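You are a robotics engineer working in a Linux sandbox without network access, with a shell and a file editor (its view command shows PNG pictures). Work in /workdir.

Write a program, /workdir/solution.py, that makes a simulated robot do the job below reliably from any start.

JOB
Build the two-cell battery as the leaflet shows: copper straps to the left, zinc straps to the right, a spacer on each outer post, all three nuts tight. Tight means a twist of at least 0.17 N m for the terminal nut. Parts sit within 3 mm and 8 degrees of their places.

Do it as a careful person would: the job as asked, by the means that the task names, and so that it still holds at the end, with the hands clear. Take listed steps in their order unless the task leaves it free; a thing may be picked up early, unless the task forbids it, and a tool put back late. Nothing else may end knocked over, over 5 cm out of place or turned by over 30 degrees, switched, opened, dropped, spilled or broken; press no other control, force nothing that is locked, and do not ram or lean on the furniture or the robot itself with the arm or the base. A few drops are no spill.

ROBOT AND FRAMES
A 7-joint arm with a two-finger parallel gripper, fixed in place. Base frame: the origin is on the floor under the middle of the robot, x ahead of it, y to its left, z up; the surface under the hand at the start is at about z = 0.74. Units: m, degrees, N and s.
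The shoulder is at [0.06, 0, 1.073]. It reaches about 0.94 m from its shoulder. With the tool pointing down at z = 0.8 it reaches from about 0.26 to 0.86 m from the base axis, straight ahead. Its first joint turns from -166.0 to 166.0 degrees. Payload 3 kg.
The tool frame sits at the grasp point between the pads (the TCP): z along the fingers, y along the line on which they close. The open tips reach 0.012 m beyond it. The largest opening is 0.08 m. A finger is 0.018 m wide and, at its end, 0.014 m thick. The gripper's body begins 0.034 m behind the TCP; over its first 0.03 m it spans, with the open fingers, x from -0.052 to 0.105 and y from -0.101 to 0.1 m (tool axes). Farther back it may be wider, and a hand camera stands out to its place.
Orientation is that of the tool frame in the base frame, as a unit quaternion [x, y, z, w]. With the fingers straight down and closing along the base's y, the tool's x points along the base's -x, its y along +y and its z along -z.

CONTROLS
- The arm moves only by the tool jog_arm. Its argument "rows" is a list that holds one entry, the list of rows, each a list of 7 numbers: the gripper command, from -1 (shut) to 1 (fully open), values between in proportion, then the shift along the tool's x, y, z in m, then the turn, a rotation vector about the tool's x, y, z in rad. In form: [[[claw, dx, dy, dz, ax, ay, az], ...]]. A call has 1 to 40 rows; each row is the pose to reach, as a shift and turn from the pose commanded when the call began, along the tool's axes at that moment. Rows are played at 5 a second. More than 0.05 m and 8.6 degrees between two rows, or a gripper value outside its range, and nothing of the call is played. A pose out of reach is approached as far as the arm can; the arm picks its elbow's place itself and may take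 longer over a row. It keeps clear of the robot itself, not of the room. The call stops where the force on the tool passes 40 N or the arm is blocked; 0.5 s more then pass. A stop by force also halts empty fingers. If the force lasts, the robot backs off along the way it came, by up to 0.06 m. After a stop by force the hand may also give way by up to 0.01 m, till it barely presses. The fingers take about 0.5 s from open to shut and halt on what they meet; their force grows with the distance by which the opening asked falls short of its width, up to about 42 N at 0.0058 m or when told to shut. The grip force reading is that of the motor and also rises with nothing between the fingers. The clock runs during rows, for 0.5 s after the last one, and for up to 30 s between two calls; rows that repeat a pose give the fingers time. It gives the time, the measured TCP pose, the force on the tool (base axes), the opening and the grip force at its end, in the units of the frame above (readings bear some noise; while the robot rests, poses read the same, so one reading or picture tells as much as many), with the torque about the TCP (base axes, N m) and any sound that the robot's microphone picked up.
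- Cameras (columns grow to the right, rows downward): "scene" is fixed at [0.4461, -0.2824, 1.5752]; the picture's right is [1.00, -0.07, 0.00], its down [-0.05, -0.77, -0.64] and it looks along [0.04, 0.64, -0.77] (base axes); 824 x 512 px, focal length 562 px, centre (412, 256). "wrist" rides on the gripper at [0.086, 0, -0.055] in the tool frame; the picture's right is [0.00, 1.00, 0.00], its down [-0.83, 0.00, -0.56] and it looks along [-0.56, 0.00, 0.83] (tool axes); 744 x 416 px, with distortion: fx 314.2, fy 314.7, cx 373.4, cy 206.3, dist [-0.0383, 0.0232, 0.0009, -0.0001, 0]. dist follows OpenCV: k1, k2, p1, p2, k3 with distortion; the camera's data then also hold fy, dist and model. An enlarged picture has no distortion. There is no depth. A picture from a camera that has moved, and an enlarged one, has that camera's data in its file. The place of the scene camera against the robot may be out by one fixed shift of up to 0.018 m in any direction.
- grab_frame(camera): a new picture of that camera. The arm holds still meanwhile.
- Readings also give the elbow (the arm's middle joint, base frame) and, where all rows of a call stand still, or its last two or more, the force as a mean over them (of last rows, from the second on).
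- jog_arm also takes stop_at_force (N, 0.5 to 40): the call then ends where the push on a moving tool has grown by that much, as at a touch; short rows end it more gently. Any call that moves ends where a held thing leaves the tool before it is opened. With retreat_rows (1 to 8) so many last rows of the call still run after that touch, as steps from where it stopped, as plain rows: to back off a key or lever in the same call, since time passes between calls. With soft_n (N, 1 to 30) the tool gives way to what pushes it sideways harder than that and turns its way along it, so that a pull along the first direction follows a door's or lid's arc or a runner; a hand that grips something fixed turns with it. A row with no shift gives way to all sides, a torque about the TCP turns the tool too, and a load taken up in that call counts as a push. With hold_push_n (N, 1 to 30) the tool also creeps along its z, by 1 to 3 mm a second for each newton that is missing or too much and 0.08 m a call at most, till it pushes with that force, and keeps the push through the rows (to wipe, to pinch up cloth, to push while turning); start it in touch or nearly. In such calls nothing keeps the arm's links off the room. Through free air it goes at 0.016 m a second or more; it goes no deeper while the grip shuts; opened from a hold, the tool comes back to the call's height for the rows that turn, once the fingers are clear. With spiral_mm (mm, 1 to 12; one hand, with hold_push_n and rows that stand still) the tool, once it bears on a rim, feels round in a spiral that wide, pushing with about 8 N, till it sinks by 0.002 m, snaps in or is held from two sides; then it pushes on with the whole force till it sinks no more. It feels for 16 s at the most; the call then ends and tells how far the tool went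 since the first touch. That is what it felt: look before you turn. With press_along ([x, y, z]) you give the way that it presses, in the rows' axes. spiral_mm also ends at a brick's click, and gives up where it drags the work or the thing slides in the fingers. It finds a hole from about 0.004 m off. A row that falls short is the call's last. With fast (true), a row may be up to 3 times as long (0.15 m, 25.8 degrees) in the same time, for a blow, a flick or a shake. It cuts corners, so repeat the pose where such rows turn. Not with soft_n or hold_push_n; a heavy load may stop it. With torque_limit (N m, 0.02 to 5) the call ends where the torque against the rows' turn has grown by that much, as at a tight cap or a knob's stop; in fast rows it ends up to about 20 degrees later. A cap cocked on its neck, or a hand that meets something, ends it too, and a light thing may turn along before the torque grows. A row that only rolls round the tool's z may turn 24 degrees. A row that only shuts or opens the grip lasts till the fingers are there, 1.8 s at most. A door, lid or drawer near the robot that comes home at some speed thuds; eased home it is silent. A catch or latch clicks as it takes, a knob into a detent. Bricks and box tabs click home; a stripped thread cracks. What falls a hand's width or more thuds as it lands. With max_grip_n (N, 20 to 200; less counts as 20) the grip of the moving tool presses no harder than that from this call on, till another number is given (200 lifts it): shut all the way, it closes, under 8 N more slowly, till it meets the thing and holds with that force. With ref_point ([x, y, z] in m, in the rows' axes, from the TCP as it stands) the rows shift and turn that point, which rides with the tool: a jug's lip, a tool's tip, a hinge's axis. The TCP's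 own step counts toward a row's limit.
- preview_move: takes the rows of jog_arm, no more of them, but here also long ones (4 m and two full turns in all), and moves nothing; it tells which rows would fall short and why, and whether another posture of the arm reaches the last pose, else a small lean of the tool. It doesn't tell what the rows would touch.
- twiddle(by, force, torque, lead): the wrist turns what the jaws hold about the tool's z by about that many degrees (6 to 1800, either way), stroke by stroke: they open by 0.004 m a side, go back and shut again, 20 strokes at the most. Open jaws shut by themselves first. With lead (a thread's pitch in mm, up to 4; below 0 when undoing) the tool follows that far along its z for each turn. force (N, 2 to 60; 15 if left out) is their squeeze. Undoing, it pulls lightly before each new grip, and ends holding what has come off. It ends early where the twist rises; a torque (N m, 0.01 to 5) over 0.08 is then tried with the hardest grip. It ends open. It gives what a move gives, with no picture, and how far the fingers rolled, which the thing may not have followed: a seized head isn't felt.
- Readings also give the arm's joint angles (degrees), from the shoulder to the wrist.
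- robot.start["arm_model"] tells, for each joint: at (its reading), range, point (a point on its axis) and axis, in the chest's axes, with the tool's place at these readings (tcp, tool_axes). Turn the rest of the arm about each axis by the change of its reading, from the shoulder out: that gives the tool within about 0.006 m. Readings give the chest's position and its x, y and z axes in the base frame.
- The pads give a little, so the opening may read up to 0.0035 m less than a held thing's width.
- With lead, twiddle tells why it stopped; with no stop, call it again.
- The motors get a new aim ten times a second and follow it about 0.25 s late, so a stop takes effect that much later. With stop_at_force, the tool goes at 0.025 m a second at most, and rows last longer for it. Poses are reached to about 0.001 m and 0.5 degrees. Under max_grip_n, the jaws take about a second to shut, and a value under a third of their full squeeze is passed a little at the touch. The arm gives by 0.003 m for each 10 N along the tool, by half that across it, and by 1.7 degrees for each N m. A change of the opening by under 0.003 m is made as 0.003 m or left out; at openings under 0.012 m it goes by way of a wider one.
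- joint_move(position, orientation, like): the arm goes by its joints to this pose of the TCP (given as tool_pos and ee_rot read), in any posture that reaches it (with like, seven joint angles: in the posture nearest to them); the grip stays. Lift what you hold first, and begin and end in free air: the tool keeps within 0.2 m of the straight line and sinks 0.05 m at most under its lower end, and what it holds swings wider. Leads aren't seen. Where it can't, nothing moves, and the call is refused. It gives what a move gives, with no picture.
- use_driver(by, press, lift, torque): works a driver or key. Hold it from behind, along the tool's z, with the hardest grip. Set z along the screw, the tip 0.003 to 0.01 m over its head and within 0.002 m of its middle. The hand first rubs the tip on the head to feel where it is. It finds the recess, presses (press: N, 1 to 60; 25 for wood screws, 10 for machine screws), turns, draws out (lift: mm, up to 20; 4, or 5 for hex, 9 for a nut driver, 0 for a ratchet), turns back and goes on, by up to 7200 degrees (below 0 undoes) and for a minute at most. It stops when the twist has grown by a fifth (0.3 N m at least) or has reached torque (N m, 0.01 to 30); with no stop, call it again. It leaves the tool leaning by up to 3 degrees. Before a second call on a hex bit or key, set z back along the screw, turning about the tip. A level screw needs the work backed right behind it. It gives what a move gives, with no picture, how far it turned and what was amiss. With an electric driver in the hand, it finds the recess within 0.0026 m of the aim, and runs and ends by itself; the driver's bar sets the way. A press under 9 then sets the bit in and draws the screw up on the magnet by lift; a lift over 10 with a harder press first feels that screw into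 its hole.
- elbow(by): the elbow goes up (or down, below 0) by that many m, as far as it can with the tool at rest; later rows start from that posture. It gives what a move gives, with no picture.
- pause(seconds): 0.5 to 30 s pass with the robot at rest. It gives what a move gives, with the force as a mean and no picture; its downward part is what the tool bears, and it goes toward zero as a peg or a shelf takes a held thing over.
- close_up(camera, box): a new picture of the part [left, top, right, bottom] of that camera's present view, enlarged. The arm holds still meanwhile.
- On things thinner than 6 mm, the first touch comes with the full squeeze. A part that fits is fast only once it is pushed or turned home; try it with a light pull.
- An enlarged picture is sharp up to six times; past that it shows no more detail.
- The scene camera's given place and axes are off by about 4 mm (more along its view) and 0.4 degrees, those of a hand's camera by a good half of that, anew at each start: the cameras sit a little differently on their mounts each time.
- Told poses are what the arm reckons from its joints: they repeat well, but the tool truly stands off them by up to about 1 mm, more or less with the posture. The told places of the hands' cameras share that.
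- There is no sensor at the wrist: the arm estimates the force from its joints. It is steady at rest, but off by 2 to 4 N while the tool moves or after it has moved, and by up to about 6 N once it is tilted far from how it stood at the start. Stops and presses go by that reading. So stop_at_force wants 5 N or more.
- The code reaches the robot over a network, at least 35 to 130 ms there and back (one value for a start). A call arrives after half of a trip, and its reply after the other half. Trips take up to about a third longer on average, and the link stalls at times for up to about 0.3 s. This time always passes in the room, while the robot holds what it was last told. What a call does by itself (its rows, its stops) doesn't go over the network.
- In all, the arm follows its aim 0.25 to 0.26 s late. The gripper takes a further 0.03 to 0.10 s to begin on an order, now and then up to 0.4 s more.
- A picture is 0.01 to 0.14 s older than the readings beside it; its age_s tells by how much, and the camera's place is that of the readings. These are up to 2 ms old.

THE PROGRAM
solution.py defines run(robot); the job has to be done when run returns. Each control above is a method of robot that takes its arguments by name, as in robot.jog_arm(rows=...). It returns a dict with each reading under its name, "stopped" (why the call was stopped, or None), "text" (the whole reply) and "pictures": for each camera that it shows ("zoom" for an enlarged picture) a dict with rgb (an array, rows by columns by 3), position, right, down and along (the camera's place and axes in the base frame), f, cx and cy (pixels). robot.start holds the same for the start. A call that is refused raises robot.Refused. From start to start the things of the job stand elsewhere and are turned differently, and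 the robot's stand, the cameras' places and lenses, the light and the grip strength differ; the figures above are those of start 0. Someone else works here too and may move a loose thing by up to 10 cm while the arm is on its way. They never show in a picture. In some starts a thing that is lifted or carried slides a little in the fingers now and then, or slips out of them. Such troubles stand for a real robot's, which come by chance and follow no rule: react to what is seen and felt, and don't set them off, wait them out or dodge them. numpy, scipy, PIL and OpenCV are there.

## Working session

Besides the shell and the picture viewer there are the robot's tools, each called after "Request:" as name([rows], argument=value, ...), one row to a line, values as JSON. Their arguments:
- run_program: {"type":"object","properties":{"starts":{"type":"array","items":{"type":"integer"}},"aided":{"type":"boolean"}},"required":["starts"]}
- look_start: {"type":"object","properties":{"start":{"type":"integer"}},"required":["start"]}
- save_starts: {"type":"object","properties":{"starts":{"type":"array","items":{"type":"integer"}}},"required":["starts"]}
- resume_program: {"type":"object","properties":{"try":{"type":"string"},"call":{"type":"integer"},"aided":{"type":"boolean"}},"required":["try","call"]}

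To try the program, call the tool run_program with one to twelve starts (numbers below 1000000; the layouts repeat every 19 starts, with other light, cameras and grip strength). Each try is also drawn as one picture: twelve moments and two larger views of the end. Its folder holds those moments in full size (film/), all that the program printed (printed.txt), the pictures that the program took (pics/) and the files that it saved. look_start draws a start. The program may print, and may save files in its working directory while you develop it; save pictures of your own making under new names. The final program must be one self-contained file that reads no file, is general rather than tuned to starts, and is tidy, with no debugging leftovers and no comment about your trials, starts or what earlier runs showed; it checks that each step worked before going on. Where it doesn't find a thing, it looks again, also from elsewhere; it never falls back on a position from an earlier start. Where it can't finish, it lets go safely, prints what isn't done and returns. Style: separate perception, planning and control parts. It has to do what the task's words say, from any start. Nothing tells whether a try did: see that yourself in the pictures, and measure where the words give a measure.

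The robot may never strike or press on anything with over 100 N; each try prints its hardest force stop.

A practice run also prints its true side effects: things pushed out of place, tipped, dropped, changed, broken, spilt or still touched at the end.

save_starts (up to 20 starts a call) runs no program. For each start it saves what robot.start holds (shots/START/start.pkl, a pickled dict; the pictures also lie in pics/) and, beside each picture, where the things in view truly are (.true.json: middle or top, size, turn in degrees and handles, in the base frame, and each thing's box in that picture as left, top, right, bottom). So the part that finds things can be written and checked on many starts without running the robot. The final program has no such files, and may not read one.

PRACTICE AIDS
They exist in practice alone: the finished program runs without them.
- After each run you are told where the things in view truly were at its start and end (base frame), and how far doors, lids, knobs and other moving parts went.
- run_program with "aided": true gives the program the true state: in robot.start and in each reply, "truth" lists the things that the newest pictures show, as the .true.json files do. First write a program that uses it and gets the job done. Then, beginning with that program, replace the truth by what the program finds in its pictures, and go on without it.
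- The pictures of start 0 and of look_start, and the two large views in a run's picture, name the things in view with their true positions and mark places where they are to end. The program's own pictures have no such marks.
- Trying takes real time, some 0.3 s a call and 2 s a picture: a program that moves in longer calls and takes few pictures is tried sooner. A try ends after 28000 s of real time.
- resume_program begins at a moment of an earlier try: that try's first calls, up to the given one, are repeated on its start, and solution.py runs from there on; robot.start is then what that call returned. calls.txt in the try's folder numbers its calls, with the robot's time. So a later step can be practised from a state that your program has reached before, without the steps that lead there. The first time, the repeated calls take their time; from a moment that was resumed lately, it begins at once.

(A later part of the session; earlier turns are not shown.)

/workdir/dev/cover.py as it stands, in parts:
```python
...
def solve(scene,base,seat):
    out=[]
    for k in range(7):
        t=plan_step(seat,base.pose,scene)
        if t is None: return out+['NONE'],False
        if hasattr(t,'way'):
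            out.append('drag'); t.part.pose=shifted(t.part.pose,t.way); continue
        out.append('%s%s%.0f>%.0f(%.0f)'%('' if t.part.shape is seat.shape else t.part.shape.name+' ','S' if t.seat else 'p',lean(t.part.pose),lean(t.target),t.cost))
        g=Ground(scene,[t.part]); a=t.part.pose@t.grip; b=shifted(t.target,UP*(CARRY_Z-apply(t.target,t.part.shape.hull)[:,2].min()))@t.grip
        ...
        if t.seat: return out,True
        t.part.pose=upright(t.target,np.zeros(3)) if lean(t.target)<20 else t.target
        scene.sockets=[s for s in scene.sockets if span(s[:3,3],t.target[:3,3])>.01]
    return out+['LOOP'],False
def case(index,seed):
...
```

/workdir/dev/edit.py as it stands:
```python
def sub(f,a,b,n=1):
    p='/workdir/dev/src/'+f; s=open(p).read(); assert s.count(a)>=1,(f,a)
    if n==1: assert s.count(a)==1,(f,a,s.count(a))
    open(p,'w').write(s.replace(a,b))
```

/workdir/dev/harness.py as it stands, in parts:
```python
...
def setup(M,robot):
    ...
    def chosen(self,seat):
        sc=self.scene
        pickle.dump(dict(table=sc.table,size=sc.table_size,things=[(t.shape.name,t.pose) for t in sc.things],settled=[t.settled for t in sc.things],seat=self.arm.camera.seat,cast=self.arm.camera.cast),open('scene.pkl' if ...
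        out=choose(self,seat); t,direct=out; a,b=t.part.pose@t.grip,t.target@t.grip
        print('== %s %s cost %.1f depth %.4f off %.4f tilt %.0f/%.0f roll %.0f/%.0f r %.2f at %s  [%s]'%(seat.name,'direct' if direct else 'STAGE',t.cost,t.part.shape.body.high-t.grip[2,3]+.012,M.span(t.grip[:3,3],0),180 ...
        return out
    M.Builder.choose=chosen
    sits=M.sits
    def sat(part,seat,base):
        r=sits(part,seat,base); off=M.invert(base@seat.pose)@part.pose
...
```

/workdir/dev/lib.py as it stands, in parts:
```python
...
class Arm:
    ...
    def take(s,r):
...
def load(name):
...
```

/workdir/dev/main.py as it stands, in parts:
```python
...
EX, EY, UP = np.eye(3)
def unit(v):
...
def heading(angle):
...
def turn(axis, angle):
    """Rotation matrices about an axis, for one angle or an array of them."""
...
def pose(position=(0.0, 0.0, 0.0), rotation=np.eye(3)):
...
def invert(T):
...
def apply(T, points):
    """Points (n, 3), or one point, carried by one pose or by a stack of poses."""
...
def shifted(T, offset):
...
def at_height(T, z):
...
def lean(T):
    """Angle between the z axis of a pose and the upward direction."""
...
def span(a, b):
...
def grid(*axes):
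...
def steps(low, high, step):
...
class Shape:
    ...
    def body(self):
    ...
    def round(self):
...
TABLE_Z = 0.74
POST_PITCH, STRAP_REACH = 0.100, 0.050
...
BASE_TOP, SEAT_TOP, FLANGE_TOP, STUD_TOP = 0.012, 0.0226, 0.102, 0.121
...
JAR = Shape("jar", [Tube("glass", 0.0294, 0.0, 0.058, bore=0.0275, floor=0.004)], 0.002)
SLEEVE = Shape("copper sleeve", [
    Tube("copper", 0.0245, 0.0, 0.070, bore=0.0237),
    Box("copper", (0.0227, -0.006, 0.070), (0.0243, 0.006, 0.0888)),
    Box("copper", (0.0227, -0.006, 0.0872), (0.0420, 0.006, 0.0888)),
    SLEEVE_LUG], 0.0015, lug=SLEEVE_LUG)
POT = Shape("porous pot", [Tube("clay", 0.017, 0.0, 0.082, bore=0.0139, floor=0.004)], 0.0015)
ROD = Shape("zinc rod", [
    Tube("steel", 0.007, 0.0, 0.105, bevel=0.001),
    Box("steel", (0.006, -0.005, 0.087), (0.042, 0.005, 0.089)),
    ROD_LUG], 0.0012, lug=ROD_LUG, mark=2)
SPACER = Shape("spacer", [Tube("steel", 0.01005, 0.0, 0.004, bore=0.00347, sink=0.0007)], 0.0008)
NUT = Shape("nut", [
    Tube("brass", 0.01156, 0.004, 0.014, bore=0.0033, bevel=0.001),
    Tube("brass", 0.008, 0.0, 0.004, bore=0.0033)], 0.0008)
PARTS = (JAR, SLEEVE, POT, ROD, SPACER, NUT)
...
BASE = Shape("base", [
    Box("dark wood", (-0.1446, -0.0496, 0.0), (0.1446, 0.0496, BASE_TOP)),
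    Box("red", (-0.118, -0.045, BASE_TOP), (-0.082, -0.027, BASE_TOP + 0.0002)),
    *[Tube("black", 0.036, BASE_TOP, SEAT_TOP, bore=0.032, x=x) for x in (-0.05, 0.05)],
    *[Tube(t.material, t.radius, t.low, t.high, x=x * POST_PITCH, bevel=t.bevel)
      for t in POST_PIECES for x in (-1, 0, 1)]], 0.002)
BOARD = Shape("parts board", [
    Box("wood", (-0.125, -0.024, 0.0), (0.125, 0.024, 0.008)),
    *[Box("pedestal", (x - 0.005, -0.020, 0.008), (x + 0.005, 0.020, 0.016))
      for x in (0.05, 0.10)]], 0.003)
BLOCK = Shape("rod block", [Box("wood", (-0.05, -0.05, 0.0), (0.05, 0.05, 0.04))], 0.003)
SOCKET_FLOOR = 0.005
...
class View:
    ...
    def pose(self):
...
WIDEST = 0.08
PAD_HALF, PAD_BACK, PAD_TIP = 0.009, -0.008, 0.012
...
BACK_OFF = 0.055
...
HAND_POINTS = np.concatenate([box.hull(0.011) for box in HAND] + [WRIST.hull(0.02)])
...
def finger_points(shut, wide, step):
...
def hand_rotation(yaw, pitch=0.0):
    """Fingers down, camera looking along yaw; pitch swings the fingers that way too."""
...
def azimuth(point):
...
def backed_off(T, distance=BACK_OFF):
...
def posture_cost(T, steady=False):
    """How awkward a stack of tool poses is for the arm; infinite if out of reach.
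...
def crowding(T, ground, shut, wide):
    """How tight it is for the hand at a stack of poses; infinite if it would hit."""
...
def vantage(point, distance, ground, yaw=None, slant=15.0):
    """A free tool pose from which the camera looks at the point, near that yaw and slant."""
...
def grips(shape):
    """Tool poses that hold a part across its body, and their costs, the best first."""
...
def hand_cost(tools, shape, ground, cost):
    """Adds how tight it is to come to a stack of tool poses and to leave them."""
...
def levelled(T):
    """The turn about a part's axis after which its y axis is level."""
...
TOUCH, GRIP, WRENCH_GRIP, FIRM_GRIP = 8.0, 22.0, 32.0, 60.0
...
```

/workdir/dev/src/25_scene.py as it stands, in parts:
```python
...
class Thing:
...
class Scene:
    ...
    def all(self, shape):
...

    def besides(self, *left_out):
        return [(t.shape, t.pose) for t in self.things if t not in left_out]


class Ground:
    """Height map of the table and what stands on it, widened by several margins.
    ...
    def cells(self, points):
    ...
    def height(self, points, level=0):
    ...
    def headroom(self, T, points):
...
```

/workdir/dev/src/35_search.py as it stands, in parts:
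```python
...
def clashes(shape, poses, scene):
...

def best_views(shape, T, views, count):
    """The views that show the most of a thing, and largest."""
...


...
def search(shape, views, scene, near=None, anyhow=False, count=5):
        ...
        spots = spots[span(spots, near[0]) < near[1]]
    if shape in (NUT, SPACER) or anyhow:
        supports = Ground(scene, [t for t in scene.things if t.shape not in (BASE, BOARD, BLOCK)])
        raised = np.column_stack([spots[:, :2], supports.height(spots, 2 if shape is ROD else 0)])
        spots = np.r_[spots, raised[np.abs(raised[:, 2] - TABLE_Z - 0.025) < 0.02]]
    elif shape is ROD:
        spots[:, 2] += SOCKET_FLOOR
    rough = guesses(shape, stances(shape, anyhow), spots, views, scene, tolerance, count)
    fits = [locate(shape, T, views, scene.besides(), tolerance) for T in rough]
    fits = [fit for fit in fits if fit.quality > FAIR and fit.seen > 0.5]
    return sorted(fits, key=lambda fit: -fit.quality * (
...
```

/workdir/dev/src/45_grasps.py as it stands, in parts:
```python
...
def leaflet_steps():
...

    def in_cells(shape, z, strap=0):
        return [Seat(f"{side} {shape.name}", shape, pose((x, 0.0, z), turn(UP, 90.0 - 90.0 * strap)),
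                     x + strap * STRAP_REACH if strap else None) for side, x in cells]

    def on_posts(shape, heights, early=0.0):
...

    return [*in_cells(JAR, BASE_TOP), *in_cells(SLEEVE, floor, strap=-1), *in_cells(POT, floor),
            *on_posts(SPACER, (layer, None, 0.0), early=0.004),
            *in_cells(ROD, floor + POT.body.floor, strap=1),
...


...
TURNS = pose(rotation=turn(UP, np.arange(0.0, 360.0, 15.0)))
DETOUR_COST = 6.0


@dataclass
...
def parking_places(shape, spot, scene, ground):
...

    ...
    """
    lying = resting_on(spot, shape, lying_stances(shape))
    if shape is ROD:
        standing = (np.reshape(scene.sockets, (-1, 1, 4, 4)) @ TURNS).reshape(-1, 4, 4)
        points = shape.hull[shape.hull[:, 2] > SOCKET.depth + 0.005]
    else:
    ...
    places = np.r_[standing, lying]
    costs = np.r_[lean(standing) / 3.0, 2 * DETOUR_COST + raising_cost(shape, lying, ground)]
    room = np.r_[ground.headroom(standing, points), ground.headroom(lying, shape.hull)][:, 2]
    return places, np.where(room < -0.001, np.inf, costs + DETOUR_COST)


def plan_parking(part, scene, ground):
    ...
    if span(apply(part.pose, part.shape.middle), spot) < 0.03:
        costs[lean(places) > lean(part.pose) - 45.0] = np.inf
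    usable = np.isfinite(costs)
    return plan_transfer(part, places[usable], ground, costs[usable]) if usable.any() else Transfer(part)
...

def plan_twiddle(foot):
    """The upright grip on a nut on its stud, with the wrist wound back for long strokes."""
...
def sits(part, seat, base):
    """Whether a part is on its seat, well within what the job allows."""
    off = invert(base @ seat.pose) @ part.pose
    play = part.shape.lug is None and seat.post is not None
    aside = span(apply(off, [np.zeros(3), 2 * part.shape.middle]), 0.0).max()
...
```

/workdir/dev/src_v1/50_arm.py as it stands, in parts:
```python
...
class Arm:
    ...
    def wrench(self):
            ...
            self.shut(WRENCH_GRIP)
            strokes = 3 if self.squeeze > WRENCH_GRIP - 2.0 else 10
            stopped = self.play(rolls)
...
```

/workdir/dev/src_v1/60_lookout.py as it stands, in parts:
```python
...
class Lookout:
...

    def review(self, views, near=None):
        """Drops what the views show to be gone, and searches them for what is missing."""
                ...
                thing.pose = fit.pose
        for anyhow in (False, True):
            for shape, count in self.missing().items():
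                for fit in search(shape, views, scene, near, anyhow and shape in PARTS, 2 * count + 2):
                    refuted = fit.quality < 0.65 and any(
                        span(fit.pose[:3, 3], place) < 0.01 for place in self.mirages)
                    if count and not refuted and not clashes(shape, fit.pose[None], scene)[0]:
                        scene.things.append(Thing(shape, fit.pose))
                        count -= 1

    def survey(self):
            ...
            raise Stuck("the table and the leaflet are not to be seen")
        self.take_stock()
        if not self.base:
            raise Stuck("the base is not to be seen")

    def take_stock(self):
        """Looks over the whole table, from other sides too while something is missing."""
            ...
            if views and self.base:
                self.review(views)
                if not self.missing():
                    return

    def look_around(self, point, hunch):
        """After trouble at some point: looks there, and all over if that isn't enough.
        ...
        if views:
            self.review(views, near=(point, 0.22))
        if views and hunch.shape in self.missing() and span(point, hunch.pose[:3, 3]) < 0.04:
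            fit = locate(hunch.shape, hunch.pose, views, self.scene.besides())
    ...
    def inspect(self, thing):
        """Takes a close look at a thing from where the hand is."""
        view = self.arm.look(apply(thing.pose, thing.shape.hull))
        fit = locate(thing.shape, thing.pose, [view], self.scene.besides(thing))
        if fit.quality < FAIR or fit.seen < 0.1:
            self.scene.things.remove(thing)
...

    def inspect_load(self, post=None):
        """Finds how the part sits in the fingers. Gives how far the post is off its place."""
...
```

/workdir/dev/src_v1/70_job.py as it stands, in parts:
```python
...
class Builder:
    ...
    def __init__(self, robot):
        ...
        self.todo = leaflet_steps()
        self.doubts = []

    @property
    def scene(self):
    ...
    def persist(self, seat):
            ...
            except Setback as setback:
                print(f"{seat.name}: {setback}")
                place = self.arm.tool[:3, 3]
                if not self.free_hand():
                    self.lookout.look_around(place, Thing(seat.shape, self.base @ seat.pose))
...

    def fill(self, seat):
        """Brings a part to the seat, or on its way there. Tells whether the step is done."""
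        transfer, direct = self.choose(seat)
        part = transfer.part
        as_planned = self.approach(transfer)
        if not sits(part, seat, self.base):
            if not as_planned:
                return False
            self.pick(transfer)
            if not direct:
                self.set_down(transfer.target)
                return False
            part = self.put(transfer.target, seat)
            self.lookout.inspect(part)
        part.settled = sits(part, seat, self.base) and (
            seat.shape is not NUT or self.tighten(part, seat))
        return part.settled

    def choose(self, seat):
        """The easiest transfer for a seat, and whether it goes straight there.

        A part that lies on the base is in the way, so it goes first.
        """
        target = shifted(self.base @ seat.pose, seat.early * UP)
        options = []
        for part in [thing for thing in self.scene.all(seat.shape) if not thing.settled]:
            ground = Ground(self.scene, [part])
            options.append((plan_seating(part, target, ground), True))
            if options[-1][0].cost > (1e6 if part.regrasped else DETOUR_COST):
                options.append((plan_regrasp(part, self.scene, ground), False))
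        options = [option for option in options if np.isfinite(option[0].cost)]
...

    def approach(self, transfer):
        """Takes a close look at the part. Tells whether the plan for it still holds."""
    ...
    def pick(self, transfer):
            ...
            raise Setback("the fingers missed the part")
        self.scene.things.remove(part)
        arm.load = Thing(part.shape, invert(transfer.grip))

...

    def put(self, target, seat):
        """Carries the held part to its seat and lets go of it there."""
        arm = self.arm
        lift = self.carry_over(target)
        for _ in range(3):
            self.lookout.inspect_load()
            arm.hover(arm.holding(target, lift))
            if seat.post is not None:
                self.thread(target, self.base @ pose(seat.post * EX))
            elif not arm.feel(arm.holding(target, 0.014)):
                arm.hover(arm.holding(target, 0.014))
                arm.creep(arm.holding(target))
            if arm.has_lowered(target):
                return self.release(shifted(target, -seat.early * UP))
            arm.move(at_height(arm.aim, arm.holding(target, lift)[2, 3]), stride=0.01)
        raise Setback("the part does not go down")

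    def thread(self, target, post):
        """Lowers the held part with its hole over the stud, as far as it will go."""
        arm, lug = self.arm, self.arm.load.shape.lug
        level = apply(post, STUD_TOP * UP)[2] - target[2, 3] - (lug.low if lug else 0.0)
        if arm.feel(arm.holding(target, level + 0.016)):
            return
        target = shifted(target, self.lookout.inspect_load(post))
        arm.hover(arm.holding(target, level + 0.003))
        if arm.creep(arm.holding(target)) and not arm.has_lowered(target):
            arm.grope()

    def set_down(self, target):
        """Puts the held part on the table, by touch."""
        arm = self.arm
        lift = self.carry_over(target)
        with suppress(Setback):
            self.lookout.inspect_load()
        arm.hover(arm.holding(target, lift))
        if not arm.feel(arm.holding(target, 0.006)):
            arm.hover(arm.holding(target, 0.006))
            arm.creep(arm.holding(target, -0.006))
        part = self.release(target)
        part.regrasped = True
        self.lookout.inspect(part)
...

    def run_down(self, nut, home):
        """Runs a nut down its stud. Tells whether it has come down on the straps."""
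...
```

```bash
cd /workdir/dev; cat /tmp/f1.py; cat > /tmp/e1.py <<'E'
import sys; sys.path.insert(0,'/workdir/dev')
from edit import sub
import re
# ---- grasps: let a part drop a little when it is laid down
sub('45_grasps.py','''    lying = resting_on(spot, shape, lying_stances(shape))
    if shape is ROD:''','''    lying = resting_on(spot, shape, lying_stances(shape))
    if shape is NUT:
        lying = shifted(lying, 0.003 * UP)
    if shape is ROD:''')
sub('45_grasps.py','''    def in_cells(shape, z, strap=0):
        return [Seat(f"{side} {shape.name}", shape, pose((x, 0.0, z), turn(UP, 90.0 - 90.0 * strap)),
                     x + strap * STRAP_REACH if strap else None) for side, x in cells]
''','''    def in_cells(shape, z, strap=0, depth=0.0):
        facing = turn(UP, 90.0 - 90.0 * strap)
        return [Seat(f"{side} {shape.name}", shape, pose((x, 0.0, z), facing),
                     x + strap * STRAP_REACH if strap else None, depth=depth) for side, x in cells]
''')
sub('45_grasps.py','''    return [*in_cells(JAR, BASE_TOP), *in_cells(SLEEVE, floor, strap=-1), *in_cells(POT, floor),
''','''    return [*in_cells(JAR, BASE_TOP, depth=SEAT_TOP - BASE_TOP),
            *in_cells(SLEEVE, floor, strap=-1),
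            *in_cells(POT, floor),
''')
sub('45_grasps.py','''def plan_twiddle(foot):''','''def plan_sounding(jar, scene):
    """The tool's pose that has the shut fingertips just inside a standing jar."""
    tools = pose(apply(jar.pose, (JAR.body.high + PAD_TIP - 0.006) * UP), hand_rotation(0.0)) @ TURNS
    return tools[np.argmin(posture_cost(tools) + crowding(tools, Ground(scene, [jar]), 0.0, 0.0))]


def plan_twiddle(foot):''')
sub('45_grasps.py','''    off = invert(base @ seat.pose) @ part.pose
    play =''','''    if part.shape is not seat.shape:
        return False
    off = invert(base @ seat.pose) @ part.pose
    play =''')
# ---- search
sub('35_search.py','''def best_views(''','''def end_for_end(shape, T):
    return T @ pose(2 * shape.middle, turn(EX, 180.0))


def best_views(''')
sub('35_search.py','''    if shape in (NUT, SPACER) or anyhow:
        supports = Ground(scene, [t for t in scene.things if t.shape not in (BASE, BOARD, BLOCK)])
        raised = np.column_stack([spots[:, :2], supports.height(spots, 2 if shape is ROD else 0)])
        spots = np.r_[spots, raised[np.abs(raised[:, 2] - TABLE_Z - 0.025) < 0.02]]
    elif shape is ROD:
        spots[:, 2] += SOCKET_FLOOR
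    rough = guesses(shape, stances(shape, anyhow), spots, views, scene, tolerance, count)
    fits =''','''    supports = Ground(scene, [t for t in scene.things if t.shape not in (BASE, BOARD, BLOCK)])
    raised = np.column_stack([spots[:, :2], supports.height(spots, 2 if shape is ROD else 0)])
    anywhere = np.r_[spots, raised[np.abs(raised[:, 2] - TABLE_Z - 0.025) < 0.02]]
    usual = {NUT: anywhere, SPACER: anywhere, ROD: spots + SOCKET_FLOOR * UP}.get(shape, spots)
    rough = [*guesses(shape, stances(shape, False), usual, views, scene, tolerance, count)]
    if anyhow and shape in PARTS:
        rough += [*guesses(shape, stances(shape, True), anywhere, views, scene, tolerance, count)]
    fits =''')
# ---- arm
sub('50_arm.py','strokes = 3 if self.squeeze > WRENCH_GRIP - 2.0 else 10','strokes = 5 if self.squeeze > WRENCH_GRIP - 2.0 else 12')
# ---- lookout
sub('60_lookout.py','''    def review(self, views, near=None):''','''    def review(self, views, anyhow, near=None):''')
sub('60_lookout.py','''        for anyhow in (False, True):
            for shape, count in self.missing().items():
                for fit in search(shape, views, scene, near, anyhow and shape in PARTS, 2 * count + 2):
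                    refuted = fit.quality < 0.65 and any(
                        span(fit.pose[:3, 3], place) < 0.01 for place in self.mirages)
                    if count and not refuted and not clashes(shape, fit.pose[None], scene)[0]:
                        scene.things.append(Thing(shape, fit.pose))
                        count -= 1
''','''        for shape, count in self.missing().items():
            for fit in search(shape, views, scene, near, anyhow, 2 * count + 2):
                refuted = fit.quality < 0.65 and any(
                    span(fit.pose[:3, 3], place) < 0.01 for place in self.mirages)
                if count and not refuted and not clashes(shape, fit.pose[None], scene)[0]:
                    scene.things.append(Thing(shape, fit.pose))
                    count -= 1
''')
sub('60_lookout.py','''        self.take_stock()
        if not self.base:''','''        self.take_stock(anyhow=False)
        if not self.base:''')
sub('60_lookout.py','''    def take_stock(self):''','''    def take_stock(self, anyhow=True):''')
sub('60_lookout.py','''                self.review(views)
''','''                self.review(views, anyhow or turned != 0.0)
''')
sub('60_lookout.py','self.review(views, near=(point, 0.22))','self.review(views, anyhow=True, near=(point, 0.22))')
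sub('60_lookout.py','''        """Takes a close look at a thing from where the hand is."""
        view = self.arm.look(apply(thing.pose, thing.shape.hull))
        fit = locate(thing.shape, thing.pose, [view], self.scene.besides(thing))
''','''        """Takes a close look at a thing from where the hand is; it may be the wrong way up."""
        shape, others = thing.shape, self.scene.besides(thing)
        view = self.arm.look(apply(thing.pose, shape.hull))
        fit = locate(shape, thing.pose, [view], others)
        if shape in (POT, NUT) and not on_base(thing, self.base.pose):
            flipped = locate(shape, end_for_end(shape, fit.pose), [view], others)
            fit = max(fit, flipped, key=lambda candidate: candidate.evidence)
''')
sub('60_lookout.py','''    def inspect_load(self''','''    def examine(self, thing, turned=0.0):
        """Goes to a thing and inspects it."""
        middle = apply(thing.pose, thing.shape.middle)
        goal = vantage(middle, 0.2, Ground(self.scene), azimuth(middle) + turned)
        if goal is None:
            raise Setback(f"the {thing.shape.name} cannot be looked at")
        self.arm.opening = WIDEST
        self.travel(goal)
        self.inspect(thing)

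    def reconsider(self, shape, turned):
        """Looks anew at the loose parts of a kind, and all over if some thing is missing."""
        for thing in [thing for thing in self.scene.all(shape) if not thing.settled]:
            with suppress(Setback):
                self.examine(thing, turned)
        if self.missing():
            self.take_stock()

    def inspect_load(self''')
p='/workdir/dev/src/70_job.py'; s=open(p).read()
a=s.index('    def fill(self, seat):'); b=s.index('    def approach(self')
s=s[:a]+'''    def fill(self, seat):
        """Brings a part to the seat, or on its way there. Tells whether the step is done."""
        part = next((thing for thing in self.scene.things if sits(thing, seat, self.base)), None)
        if part:
            self.lookout.examine(part)
        else:
            transfer = self.choose(seat)
            if not self.approach(transfer):
                return False
            self.pick(transfer)
            if transfer.seat is not seat:
                self.set_down(transfer.target)
                return False
            part = self.put(transfer.target, seat)
        if sits(part, seat, self.base) and seat.shape is JAR and self.setbacks:
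            self.sound(part)
        part.settled = sits(part, seat, self.base) and (
            seat.shape is not NUT or self.tighten(part, seat))
        return part.settled

    def choose(self, seat):
        """The next transfer for a seat. While there is none, the parts get a new look."""
        for turned in (0.0, 70.0, -60.0):
            transfer = plan_step(seat, self.base, self.scene)
            if transfer:
                return transfer
            self.lookout.reconsider(seat.shape, turned)
        raise Stuck(f"there is no {seat.shape.name} that the hand can get at")

'''+s[b:]
a=s.index('    def put(self, target, seat):'); b=s.index('    def run_down(self')
s=s[:a]+'''    def put(self, target, seat):
        """Carries the held part to a seat and lets go of it there."""
        arm = self.arm
        lift = self.carry_over(target)
        for _ in range(3):
            self.lookout.inspect_load()
            arm.hover(arm.holding(target, lift))
            self.lower(target, seat)
            if arm.has_lowered(target):
                return self.release(shifted(target, -seat.early * UP))
            arm.move(at_height(arm.aim, arm.holding(target, lift)[2, 3]), stride=0.01)
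        raise Setback("the part does not go down")

    def lower(self, target, seat):
        """Lowers the held part over its stud or into its hollow, as far as it will go."""
        arm = self.arm
        if arm.feel(arm.holding(target, seat.depth + 0.016)):
            return
        if seat.post is not None:
            target = shifted(target, self.lookout.inspect_load(self.base @ pose(seat.post * EX)))
        arm.hover(arm.holding(target, seat.depth + 0.003))
        if arm.creep(arm.holding(target)) and not arm.has_lowered(target):
            arm.grope()

    def set_down(self, target):
        """Puts the held part on the table by touch, or a rod back into its block."""
        arm = self.arm
        if arm.load.shape is ROD and lean(target) < 20.0:
            self.put(target, SOCKET)
            return
        lift = self.carry_over(target)
        with suppress(Setback):
            self.lookout.inspect_load()
        arm.hover(arm.holding(target, lift))
        if not arm.feel(arm.holding(target, 0.006)):
            arm.hover(arm.holding(target, 0.006))
            arm.creep(arm.holding(target, -0.006))
        self.release(target)

    def release(self, place):
        """Lets go of the held part, draws back and looks how it has come to rest."""
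        arm, part = self.arm, Thing(self.arm.load.shape, place)
        self.scene.things.append(part)
        arm.open(openings(part.shape)[1])
        arm.feel(backed_off(arm.aim, 0.03))
        arm.opening = WIDEST
        arm.move(backed_off(arm.aim, BACK_OFF - 0.03))
        self.lookout.inspect(part)
        return part

    def sound(self, jar):
        """Glass shows too little to tell a jar's mouth from its floor, so the fingers feel."""
        arm, inside = self.arm, plan_sounding(jar, self.scene)
        self.lookout.travel(backed_off(inside))
        arm.shut(GRIP)
        arm.feel(backed_off(inside, 0.012))
        if arm.creep(inside):
            jar.pose = end_for_end(JAR, jar.pose)
        arm.move(backed_off(inside))

'''+s[b:]
open(p,'w').write(s)
sub('70_job.py','''        self.doubts = []
''','''        self.doubts = []
        self.setbacks = 0
''')
sub('70_job.py','''                print(f"{seat.name}: {setback}")
''','''                print(f"{seat.name}: {setback}")
                self.setbacks += 1
''')
sub('70_job.py','''        self.scene.things.remove(part)
        arm.load''','''        self.scene.take(part)
        arm.load''')
sub('25_scene.py','''    def besides(self''','''    def take(self, part):
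        self.things.remove(part)
        if part.shape is ROD and lean(part.pose) < 10.0 and part.pose[2, 3] < TABLE_Z + 0.012:
            self.sockets.append(upright(part.pose, SOCKET.depth * UP))

    def free_sockets(self):
        rods = [rod.pose[:3, 3] for rod in self.all(ROD)]
        return [T for T in self.sockets if all(span(T[:3, 3], rod) > 0.01 for rod in rods)]

    def besides(self''')
sub('45_grasps.py','np.reshape(scene.sockets, (-1, 1, 4, 4))','np.reshape(scene.free_sockets(), (-1, 1, 4, 4))')
E
python /tmp/e1.py; python build.py; python -c "import main"
```

```text
import sys; sys.path.insert(0,'/workdir/dev')
from tools import *
import re
TN={v:k for k,v in NAMES.items()}
def flipped(shape,T):
    return T@pose(2*shape.middle,turn(EX,180.))
want=SHAPES[sys.argv[1]]
for r in sys.argv[2:]:
    d='/workdir/runs/'+r; n=0
    for k,s,vs,g,T,q,se,o in pickle.load(open(d+'/fits.pkl','rb')):
        if k!='locate' or s!=want.name or len(vs)!=1: continue
        v=rv(d,vs[0])
        if v.f<400 or apply(T,want.middle)[2]>.83: continue
        oth=[(SHAPES[a],P) for a,P in o]
        t=min([t for t in v.truth if t['name']==TN[want]],key=lambda t:np.linalg.norm(apply(T,want.middle)-t['centre']),default=None)
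        if t is None: continue
        if t['tilt']==0:
            n+=1
            if n>3: continue
        a=locate(want,T,[v],oth); b=locate(want,flipped(want,T),[v],oth)
        low=lambda f:1000*(apply(f.pose,want.hull)[:,2].min()-.74)
        print(r,vs[0],'true tilt',t['tilt'],' as fit: l%.0f q%.2f e%.0f low %.1f | flipped l%.0f q%.2f e%.0f low %.1f'%(lean(a.pose),a.quality,a.evidence,low(a),lean(b.pose),b.quality,b.evidence,low(b)))
```

```bash
cd /workdir/dev; cat > /tmp/e2.py <<'E'
import sys; sys.path.insert(0,'/workdir/dev')
from edit import sub
sub('70_job.py','''        if arm.feel(arm.holding(target, seat.depth + 0.016)):
            return
        if seat.post is not None:
            target = shifted(target, self.lookout.inspect_load(self.base @ pose(seat.post * EX)))
        arm.hover(arm.holding(target, seat.depth + 0.003))
''','''        if seat.post is not None:
            if arm.feel(arm.holding(target, seat.depth + 0.016)):
                return
            target = shifted(target, self.lookout.inspect_load(self.base @ pose(seat.post * EX)))
        elif arm.feel(arm.holding(target, seat.depth + 0.003)):
            return
        arm.hover(arm.holding(target, seat.depth + 0.003))
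''')
sub('60_lookout.py',"if shape in (POT, NUT) and not on_base(thing, self.base.pose):","if shape in (POT, NUT):")
E
python /tmp/e2.py; sed -e 's/ or apply(T,want.middle)\[2\]>.83: continue/ or apply(T,want.middle)[2]<.83: continue/' -e 's/if n>3: continue/if n>7: continue/' /tmp/f1.py > /tmp/f2.py; python /tmp/f2.py nut 017_start45 017_start52 017_start55 | cut -c1-140
```

```text
017_start45 v049 true tilt 0  as fit: l0 q0.86 e157 low 116.0 | flipped l179 q0.53 e25 low 120.0
017_start45 v050 true tilt 0  as fit: l0 q0.85 e152 low 113.2 | flipped l180 q0.50 e11 low 117.0
017_start45 v051 true tilt 0  as fit: l0 q0.84 e151 low 110.1 | flipped l179 q0.52 e18 low 114.0
017_start45 v052 true tilt 0  as fit: l0 q0.86 e156 low 110.3 | flipped l180 q0.53 e24 low 114.1
017_start45 v056 true tilt 0  as fit: l0 q0.84 e151 low 115.9 | flipped l180 q0.52 e20 low 119.8
017_start45 v057 true tilt 0  as fit: l0 q0.82 e142 low 113.1 | flipped l179 q0.47 e-4 low 116.7
017_start45 v058 true tilt 0  as fit: l0 q0.84 e149 low 110.2 | flipped l180 q0.52 e21 low 114.1
017_start52 v053 true tilt 0  as fit: l0 q0.82 e144 low 116.0 | flipped l180 q0.52 e20 low 120.0
017_start52 v054 true tilt 0  as fit: l0 q0.83 e145 low 113.1 | flipped l179 q0.49 e5 low 116.9
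017_start52 v055 true tilt 0  as fit: l0 q0.82 e142 low 110.3 | flipped l179 q0.50 e11 low 114.3
017_start52 v056 true tilt 0  as fit: l0 q0.81 e138 low 110.3 | flipped l179 q0.50 e10 low 114.1
017_start52 v060 true tilt 0  as fit: l0 q0.80 e135 low 116.0 | flipped l180 q0.48 e1 low 119.8
017_start52 v061 true tilt 0  as fit: l0 q0.79 e131 low 113.1 | flipped l179 q0.48 e-2 low 116.9
017_start52 v062 true tilt 0  as fit: l0 q0.76 e116 low 110.3 | flipped l180 q0.47 e-6 low 114.2
017_start55 v052 true tilt 0  as fit: l0 q0.80 e136 low 116.3 | flipped l180 q0.49 e5 low 120.0
017_start55 v053 true tilt 0  as fit: l0 q0.83 e145 low 113.4 | flipped l180 q0.50 e7 low 117.2
017_start55 v054 true tilt 0  as fit: l0 q0.84 e151 low 110.5 | flipped l180 q0.52 e19 low 114.4
017_start55 v055 true tilt 0  as fit: l0 q0.84 e151 low 110.4 | flipped l180 q0.51 e16 low 114.3
017_start55 v059 true tilt 0  as fit: l0 q0.77 e124 low 116.1 | flipped l180 q0.48 e-2 low 119.9
017_start55 v060 true tilt 0  as fit: l0 q0.81 e138 low 113.6 | flipped l180 q0.47 e-3 low 117.5
017_start55 v061 true tilt 0  as fit: l0 q0.81 e136 low 110.3 | flipped l180 q0.48 e-0 low 114.1
```

```bash
cd /workdir/dev; (timeout 560 python cover.py 12 11 > /tmp/c11.txt 2>&1; cat /tmp/c11.txt)
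```

```text
11 0 start23 middle nut [0.17 0.17] NONE 2s
11 1 start50 middle nut [ 0.09 -0.15] NONE 3s
11 2 start23 middle nut [0.13 0.24] NONE 3s
11 3 start39 middle nut [0.2  0.11] NONE 3s
11 4 start27 middle nut [ 0.18 -0.01] NONE 3s
11 5 _start8 middle nut [ 0.05 -0.06] NONE 1s
11 6 start45 middle nut [ 0.15 -0.11] NONE 4s
11 7 start39 middle nut [0.18 0.04] NONE 3s
11 8 start23 middle nut [0.13 0.24] S90>0(7) 1s
11 9 _start8 middle nut [ 0.04 -0.08] NONE 3s
11 10 start38 middle nut [0.11 0.15] NONE 3s
11 11 start42 middle nut [0.11 0.26] NONE 3s
== middle nut 1 / 12
```

```bash
cd /workdir/dev; cat > /tmp/n3.py <<'E'
import sys; sys.path.insert(0,'/workdir/dev')
from cover import *
ims=[]
for seed in range(12):
    d,scene,base,seat,part=case(11,seed)
    g=Ground(scene,[part]); 
    turns=levelled(part.pose)@TURNS
    n=0
    for grip,flaw in grips(NUT):
        holds=turns@grip
        take=hand_cost(part.pose@holds,NUT,g,posture_cost(part.pose@holds)); n+=np.isfinite(take).any()
    c=apply(part.pose,NUT.middle)
    P=c+grid(np.arange(-.1,.1,.001),np.arange(-.1,.1,.001),[0])
    h=Ground(scene).height(P).reshape(200,200)
    im=cv2.applyColorMap(np.clip((h-.74)*3000,0,255).astype(np.uint8),cv2.COLORMAP_JET); im=cv2.resize(im,(300,300),interpolation=0)
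    cv2.putText(im,'%d l%.0f n%d'%(seed,lean(part.pose),n),(5,20),0,.6,(255,255,255),2); ims.append(im)
sheet(ims,4)
E
python /tmp/n3.py;  python /tmp/n2.py | sed 's/np.float64//g' | grep -v "(180\|(160"
```

```text
0 89.99999999999999 [0.3885 0.52   0.7516]
0
2 180.0 [0.3061 0.532  0.754 ]
    (135, (-2.8), (-1.4), 20, 12, 13, 0, False, [])
    (128, (-2.5), (-1.6), 20, 9, 13, 0, False, [])
    (142, (-3.0), (-1.2), 20, 15, 13, 0, False, [])
    (135, (-5.3), (-1.4), 20, 13, 13, 0, False, [])
    (128, (-2.5), (-4.6), 20, 9, 13, 0, False, [])
    (142, (-3.0), (1.8), 20, 15, 13, 0, False, [])
22
6 89.99999999999999 [ 0.1927 -0.4808  0.7515]
0
```

View /tmp/m.png

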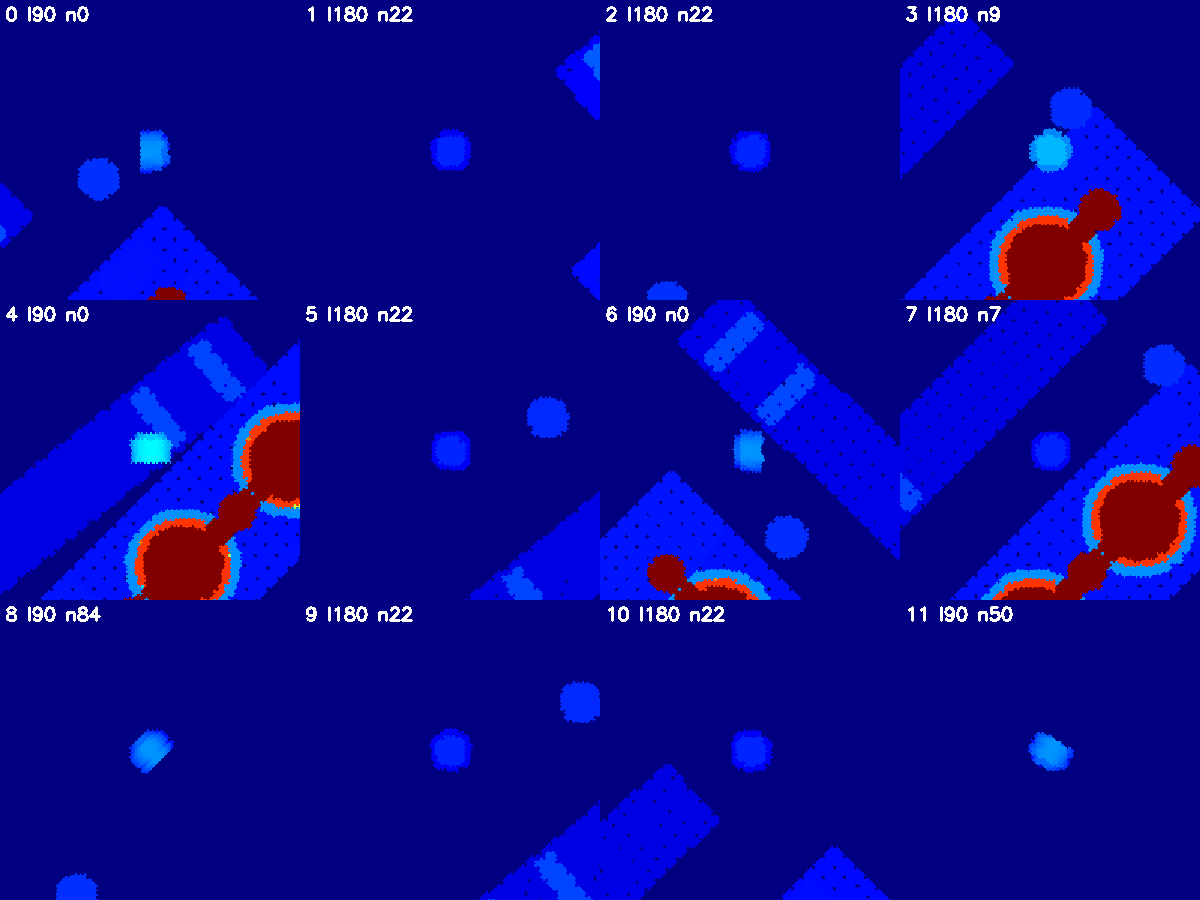

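```bash
cd /workdir/dev; cat > /tmp/e3.py <<'E'
import sys; sys.path.insert(0,'/workdir/dev')
from edit import sub
sub('45_grasps.py','''    lying = resting_on(spot, shape, lying_stances(shape))
    if shape is NUT:
        lying = shifted(lying, 0.003 * UP)
    if shape is ROD:''','''    tilts = (90.0, 105.0) if shape is NUT else (90.0,)
    lying = resting_on(spot, shape, np.concatenate([lying_stances(shape, t) for t in tilts]))
    if shape is ROD:''')
sub('45_grasps.py','''    costs = np.r_[lean(standing) / 3.0, 2 * DETOUR_COST + raising_cost(shape, lying, ground)]
''','''    costs = np.r_[lean(standing) / 3.0,
                  2 * DETOUR_COST + (lean(lying) - 90.0) / 3.0 + raising_cost(shape, lying, ground)]
''')
sub('45_grasps.py','''        costs[lean(places) > lean(part.pose) - 45.0] = np.inf
''','''        alike = places[:, :3, 2] @ part.pose[:3, 2] > 0.8
        costs[alike | (lean(places) > lean(part.pose) + 10.0)] = np.inf
''')
E
python /tmp/e3.py; timeout 560 python cover.py 12 11
```

```text
11 0 start23 middle nut [0.17 0.17] NONE 3s
11 1 start50 middle nut [ 0.09 -0.15] p180>105(31) S105>0(10) 3s
11 2 start23 middle nut [0.13 0.24] p180>105(31) S105>0(10) 3s
11 3 start39 middle nut [0.2  0.11] p180>105(30) S105>0(10) 3s
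11 4 start27 middle nut [ 0.18 -0.01] NONE 4s
11 5 _start8 middle nut [ 0.05 -0.06] p180>105(31) S105>0(10) 3s
11 6 start45 middle nut [ 0.15 -0.11] NONE 4s
11 7 start39 middle nut [0.18 0.04] p180>105(32) S105>0(10) 3s
11 8 start23 middle nut [0.13 0.24] S90>0(7) 1s
11 9 _start8 middle nut [ 0.04 -0.08] p180>105(31) S105>0(10) 3s
11 10 start38 middle nut [0.11 0.15] p180>105(31) S105>0(10) 3s
11 11 start42 middle nut [0.11 0.26] p90>90(20) S90>0(7) 2s
== middle nut 9 / 12
```

```bash
cd /workdir/dev; cat > /tmp/e4.py <<'E'
import sys; sys.path.insert(0,'/workdir/dev')
from edit import sub
sub('45_grasps.py','''def plan_sounding(jar''','''def hemmed_in(part, ways, scene, ground):
    """For each way to push a part: how much is in its path, and how far from the open it ends."""
    hull = apply(part.pose, part.shape.hull)
    paths = hull + ways[:, None, None] * steps(0.2 * PUSH, 1.4 * PUSH, 0.01)[:, None, None]
    blocked = ground.maps[ground.cells(paths)] > hull[:, 2].min() + 0.003
    end = hull.mean(axis=0) + 2 * PUSH * ways
    on_table = apply(invert(scene.table), end)[:, 0] > 0.04
    cost = blocked.mean(axis=(1, 2)) @ [40.0, 20.0, 10.0, 10.0, 10.0]
    return np.where(on_table, cost + 25.0 * span(end, free_spot(scene, ground)), np.inf)


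def plan_push(part, scene):
    """The two poses between which the shut fingertips push a part toward the open, or None."""
    ground, body = Ground(scene, [part]), apply(part.pose, part.shape.body.hull(0.003))
    middle, angles = apply(part.pose, part.shape.middle), np.arange(0.0, 360.0, 15.0)
    k, gap, side, pitch = grid(np.arange(len(angles)), steps(-0.008, 0.016, 0.004),
                               [0.0, 90.0, 180.0, 270.0], [0.0, 25.0, 45.0]).T
    angle = angles[k.astype(int)]
    behind = ((middle - body) @ heading(angle).T).max(axis=0) + PAD_HALF
    start, halfway, end = (
        backed_off(pose(middle + heading(angle) * (along - behind)[:, None],
                        hand_rotation(angle + side, pitch)), PAD_TIP)
        for along in (-gap, PUSH / 2, PUSH))
    lift = np.zeros(len(start))
    for tools, below in ((start, Ground(scene)), (halfway, ground), (end, ground)):
        lift = np.max([lift, 0.001 - below.headroom(tools, finger_points(0.0, 0.0, 0.005))[:, 0],
                       0.004 - below.headroom(tools, HAND_POINTS)[:, 1]], axis=0)
    start, end = (shifted(tools, np.outer(lift, UP)) for tools in (start, end))
    share = lift / (body[:, 2].max() - middle[2])
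    cost = (hemmed_in(part, heading(angles), scene, ground)[k.astype(int)] + 3.0 * share
            + posture_cost(start) + posture_cost(end) - 20.0 * gap)
    best = np.argmin(np.where(share < 0.72, cost, np.inf))
    return (start[best], end[best]) if share[best] < 0.72 and np.isfinite(cost[best]) else None


def plan_sounding(jar''')
sub('45_grasps.py','''DETOUR_COST = 6.0
''','''DETOUR_COST = 6.0
PUSH = 0.035
''')
p='/workdir/dev/src/70_job.py'; s=open(p).read()
a=s.index('    def choose(self, seat):'); b=s.index('    def approach(self')
s=s[:a]+'''    def choose(self, seat):
        """The next transfer for a seat. While there is none, the parts get a look and a push."""
        for turned in (0.0, 70.0, -60.0, 30.0, -30.0):
            transfer = plan_step(seat, self.base, self.scene)
            if not transfer:
                self.lookout.reconsider(seat.shape, turned)
                transfer = plan_step(seat, self.base, self.scene)
            if transfer:
                return transfer
            if not any(self.push(part) for part in self.scene.loose(seat.shape)):
                break
        raise Stuck(f"there is no {seat.shape.name} that the hand can get at")

    def push(self, part):
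        """Pushes a part toward the open and finds it again. Tells whether there was a way."""
        arm, stroke = self.arm, plan_push(part, self.scene)
        if not stroke:
            return False
        start, end = stroke
        self.lookout.travel(backed_off(start))
        arm.shut(GRIP)
        if not arm.feel(start):
            arm.move(end, stride=0.002, stop_at_force=TOUCH)
        arm.feel(shifted(arm.aim, 0.03 * UP + 0.15 * (start - end)[:3, 3]))
        self.lookout.look_around(part.pose[:3, 3])
        return True

'''+s[b:]
open(p,'w').write(s)
sub('25_scene.py','''    def take(self''','''    def loose(self, shape):
        return [thing for thing in self.all(shape) if not thing.settled]

    def take(self''')
sub('60_lookout.py','for thing in [thing for thing in self.scene.all(shape) if not thing.settled]:','for thing in self.scene.loose(shape):')
sub('60_lookout.py','def look_around(self, point, hunch):','def look_around(self, point, hunch=None):')
sub('60_lookout.py','if views and hunch.shape in self.missing() and span(point, hunch.pose[:3, 3]) < 0.04:','if hunch and hunch.shape in self.missing() and span(point, hunch.pose[:3, 3]) < 0.04:')
E
python /tmp/e4.py
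python - <<'E'
p='/workdir/dev/cover.py'; s=open(p).read()
s=s.replace('''        if t is None: return out+['NONE'],False
        if hasattr(t,'way'):
            out.append('drag'); t.part.pose=shifted(t.part.pose,t.way); continue
''','''        if t is None:
            part=scene.loose(seat.shape)[0]; st=plan_push(part,scene)
            if st is None or out.count('push')>=4: return out+['NONE'],False
            out.append('push'); d=unit((st[1]-st[0])[:3,3])
            part.pose=shifted(part.pose,d*PUSH); continue
''').replace("range(7):","range(10):").replace("        scene.sockets=[s for s in scene.sockets if span(s[:3,3],t.target[:3,3])>.01]\n","")
s=s.replace("        t.part.pose=upright(t.target,np.zeros(3)) if lean(t.target)<20 else t.target\n","        t.part.pose=upright(t.target,np.zeros(3)) if lean(t.target)<20 else t.target\n")
open(p,'w').write(s)
p='/workdir/dev/harness.py'; s=open(p).read()
s=s.replace("out=choose(self,seat); t,direct=out;","out=t=choose(self,seat); direct=t.seat is seat;")
s=s.replace("settled=[t.settled for t in sc.things],","settled=[t.settled for t in sc.things],sockets=sc.sockets,")
s=s.replace("'direct' if direct else 'STAGE',t.cost","'direct' if direct else 'STAGE %s %.0f>%.0f'%(t.part.shape.name,M.lean(t.part.pose),M.lean(t.target)),t.cost")
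s=s.replace("    sits=M.sits\n","""    push=M.Builder.push
    def pushed(self,part):
        print('== %s PUSH'%self.todo[0].name,part.pose[:3,3].round(3),'lean %.0f'%M.lean(part.pose)); return push(self,part)
    M.Builder.push=pushed
    sits=M.sits
""")
open(p,'w').write(s)
E
python build.py; (timeout 570 python cover.py 16 11 5 > /tmp/ca.txt 2>&1 &  timeout 570 python cover.py 16 0 8 > /tmp/cb.txt 2>&1; wait); cat /tmp/ca.txt /tmp/cb.txt
```

```text
11 0 start23 middle nut [0.17 0.17] push p90>12(18) S0>0(0) 6s
11 1 start50 middle nut [ 0.09 -0.15] p180>105(31) S105>0(10) 3s
11 2 start23 middle nut [0.13 0.24] p180>105(31) S105>0(10) 3s
11 3 start39 middle nut [0.2  0.11] p180>105(30) S105>0(10) 3s
11 4 start27 middle nut [ 0.18 -0.01] push push p90>105(29) S105>0(10) 14s
11 5 _start8 middle nut [ 0.05 -0.06] p180>105(31) S105>0(10) 3s
11 6 start45 middle nut [ 0.15 -0.11] push push push push NONE 27s
11 7 start39 middle nut [0.18 0.04] p180>105(32) S105>0(10) 3s
11 8 start23 middle nut [0.13 0.24] S90>0(7) 1s
11 9 _start8 middle nut [ 0.04 -0.08] p180>105(31) S105>0(10) 3s
11 10 start38 middle nut [0.11 0.15] p180>105(31) S105>0(10) 2s
11 11 start42 middle nut [0.11 0.26] p90>90(20) S90>0(7) 1s
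11 12 start45 middle nut [ 0.27 -0.18] p180>105(31) S105>0(10) 2s
11 13 start55 middle nut [0.17 0.01] p90>90(22) S90>0(7) 1s
11 14 _start4 middle nut [0.18 0.03] p180>105(32) S105>0(11) 2s
11 15 start23 middle nut [0.16 0.22] p180>105(31) S105>0(10) 2s
== middle nut 15 / 16
5 0 _start4 right porous pot [ 0.44 -0.12] p90>12(19) S0>0(2) 3s
5 1 start29 right porous pot [ 0.34 -0.08] p90>0(14) S0>0(2) 3s
5 2 start10 right porous pot [ 0.43 -0.01] p90>0(14) S0>0(2) 3s
5 3 start38 right porous pot [ 0.38 -0.06] p90>90(21) S90>0(10) 2s
5 4 start39 right porous pot [ 0.45 -0.03] p90>90(23) p90>0(12) S0>0(2) 4s
5 5 start42 right porous pot [ 0.38 -0.23] NONE 4s
5 6 start27 right porous pot [ 0.43 -0.1 ] push push push NONE 15s
5 7 start27 right porous pot [ 0.36 -0.05] push push p90>90(23) p90>0(12) S0>0(2) 16s
5 8 start29 right porous pot [0.39 0.07] p90>12(20) S0>0(2) 4s
5 9 _start2 right porous pot [ 0.15 -0.28] p90>0(12) S0>0(2) 3s
5 10 start47 right porous pot [0.35 0.08] p90>90(22) S90>0(10) 2s
5 11 start55 right porous pot [ 0.1  -0.22] p90>0(13) S0>0(2) 4s
5 12 start22 right porous pot [ 0.41 -0.12] p90>90(21) p90>0(12) S0>0(2) 4s
5 13 _start3 right porous pot [ 0.44 -0.21] push p90>12(19) S0>0(2) 6s
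5 14 start19 right porous pot [0.36 0.1 ] p90>90(21) p90>0(12) S0>0(2) 8s
5 15 _start3 right porous pot [ 0.41 -0.17] p90>90(23) p90>0(12) S0>0(2) 8s
== right porous pot 14 / 16
0 0 start45 left jar [0.35 0.16] p90>0(14) S0>0(2) 5s
0 1 start40 left jar [0.03 0.17] p90>12(15) S0>0(2) 4s
0 2 start19 left jar [0.11 0.31] p90>90(21) p90>0(12) S0>0(2) 6s
0 3 start21 left jar [0.03 0.14] p90>0(14) S0>0(2) 5s
0 4 start40 left jar [0.08 0.23] copper sleeve p0>0(6) p90>12(15) S0>0(2) 8s
0 5 _start4 left jar [0.12 0.32] p90>0(11) S0>0(2) 4s
0 6 start38 left jar [0.2  0.31] copper sleeve p0>0(6) copper sleeve p0>0(6) push push copper sleeve p0>0(6) push copper sleeve p0>0(6) push NONE 44s
0 7 start27 left jar [0.08 0.28] p90>0(12) S0>0(2) 2s
0 8 start21 left jar [0.05 0.18] p90>0(12) S0>0(2) 2s
0 9 _start2 left jar [0.04 0.16] p90>0(12) S0>0(2) 3s
0 10 start27 left jar [0.13 0.44] push push NONE 8s
0 11 start50 left jar [0.28 0.16] p90>90(21) p90>0(11) S0>0(2) 3s
0 12 _start6 left jar [0.11 0.4 ] copper sleeve p0>0(7) push push push push NONE 24s
0 13 start56 left jar [0.18 0.3 ] p90>12(16) S0>0(2) 2s
0 14 start22 left jar [0.24 0.35] copper sleeve p0>0(6) p90>90(22) p90>0(11) S0>0(2) 10s
0 15 start22 left jar [0.22 0.3 ] copper sleeve p0>0(6) push push push push NONE 17s
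== left jar 12 / 16
8 0 _start6 left zinc rod [ 0.18 -0.28] p90>90(21) S90>0(11) 2s
8 1 start45 left zinc rod [ 0.42 -0.01] push p90>90(23) S90>0(11) 5s
8 2 start49 left zinc rod [ 0.29 -0.27] p90>90(21) S90>0(11) 2s
8 3 _start3 left zinc rod [ 0.13 -0.27] p90>90(22) S90>0(11) 3s
8 4 start39 left zinc rod [ 0.36 -0.19] p90>0(17) S0>0(0) 1s
8 5 start56 left zinc rod [ 0.09 -0.24] p90>0(16) S0>0(0) 1s
8 6 start43 left zinc rod [ 0.27 -0.19] p90>90(22) S90>0(11) 2s
8 7 start47 left zinc rod [ 0.4  -0.34] NONE 2s
8 8 start45 left zinc rod [0.39 0.01] p90>90(22) S90>0(11) 2s
8 9 _start4 left zinc rod [ 0.33 -0.11] NONE 3s
8 10 start39 left zinc rod [ 0.4  -0.21] push push NONE 6s
8 11 start45 left zinc rod [0.37 0.02] p90>90(22) S90>0(11) 2s
8 12 _start6 left zinc rod [ 0.37 -0.12] p90>90(21) S90>0(11) 2s
8 13 _start3 left zinc rod [ 0.13 -0.31] p90>90(25) S90>0(11) 2s
8 14 start43 left zinc rod [ 0.45 -0.23] NONE 1s
8 15 start39 left zinc rod [ 0.36 -0.14] push p90>90(21) S90>0(11) 5s
== left zinc rod 12 / 16
```

```bash
cd /workdir/dev; cat > cmap.py <<'E'
import sys; sys.path.insert(0,'/workdir/dev')
from cover import *
def draw(scene,part,trail,title):
    N=380; k=N/1.1
    P=apply(scene.table,grid(np.arange(N)/k*-1+.85,np.arange(N)/k*-1+.55,[0]))
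    h=Ground(scene).height(P).reshape(N,N)
    im=cv2.applyColorMap(np.clip((h-.74)*2000,0,255).astype(np.uint8),cv2.COLORMAP_JET)
    px=lambda p:(lambda q:(int((.55-q[1])*k),int((.85-q[0])*k)))(apply(invert(scene.table),np.array(p,float)))
    cv2.circle(im,px(SHOULDER),int(.807*k),(255,255,255),1)
    for i,p in enumerate(trail): cv2.circle(im,px(p),7 if i==0 else 2,(255,0,255),-1 if i else 1)
    cv2.putText(im,title,(5,20),0,.6,(255,255,255),2); return im
ims=[]
for a in sys.argv[1:]:
    index,seed=map(int,a.split(':'))
    d,scene,base,seat,part=case(index,seed); trail=[apply(part.pose,part.shape.middle)]
    sc=copy.deepcopy(scene.table); im0=None; p0=part.pose.copy()
    for _ in range(4):
        st=plan_push(part,scene)
        if st is None: break
        part.pose=shifted(part.pose,unit((st[1]-st[0])[:3,3])*PUSH); trail.append(apply(part.pose,part.shape.middle))
    part.pose=p0
    ims.append(draw(scene,part,trail,a))
sheet(ims,4)
E
python cmap.py 11:6 5:5 5:6 0:6 0:10 0:12 0:15 8:7 8:9 8:10 8:14
```

```text
(no output)
```

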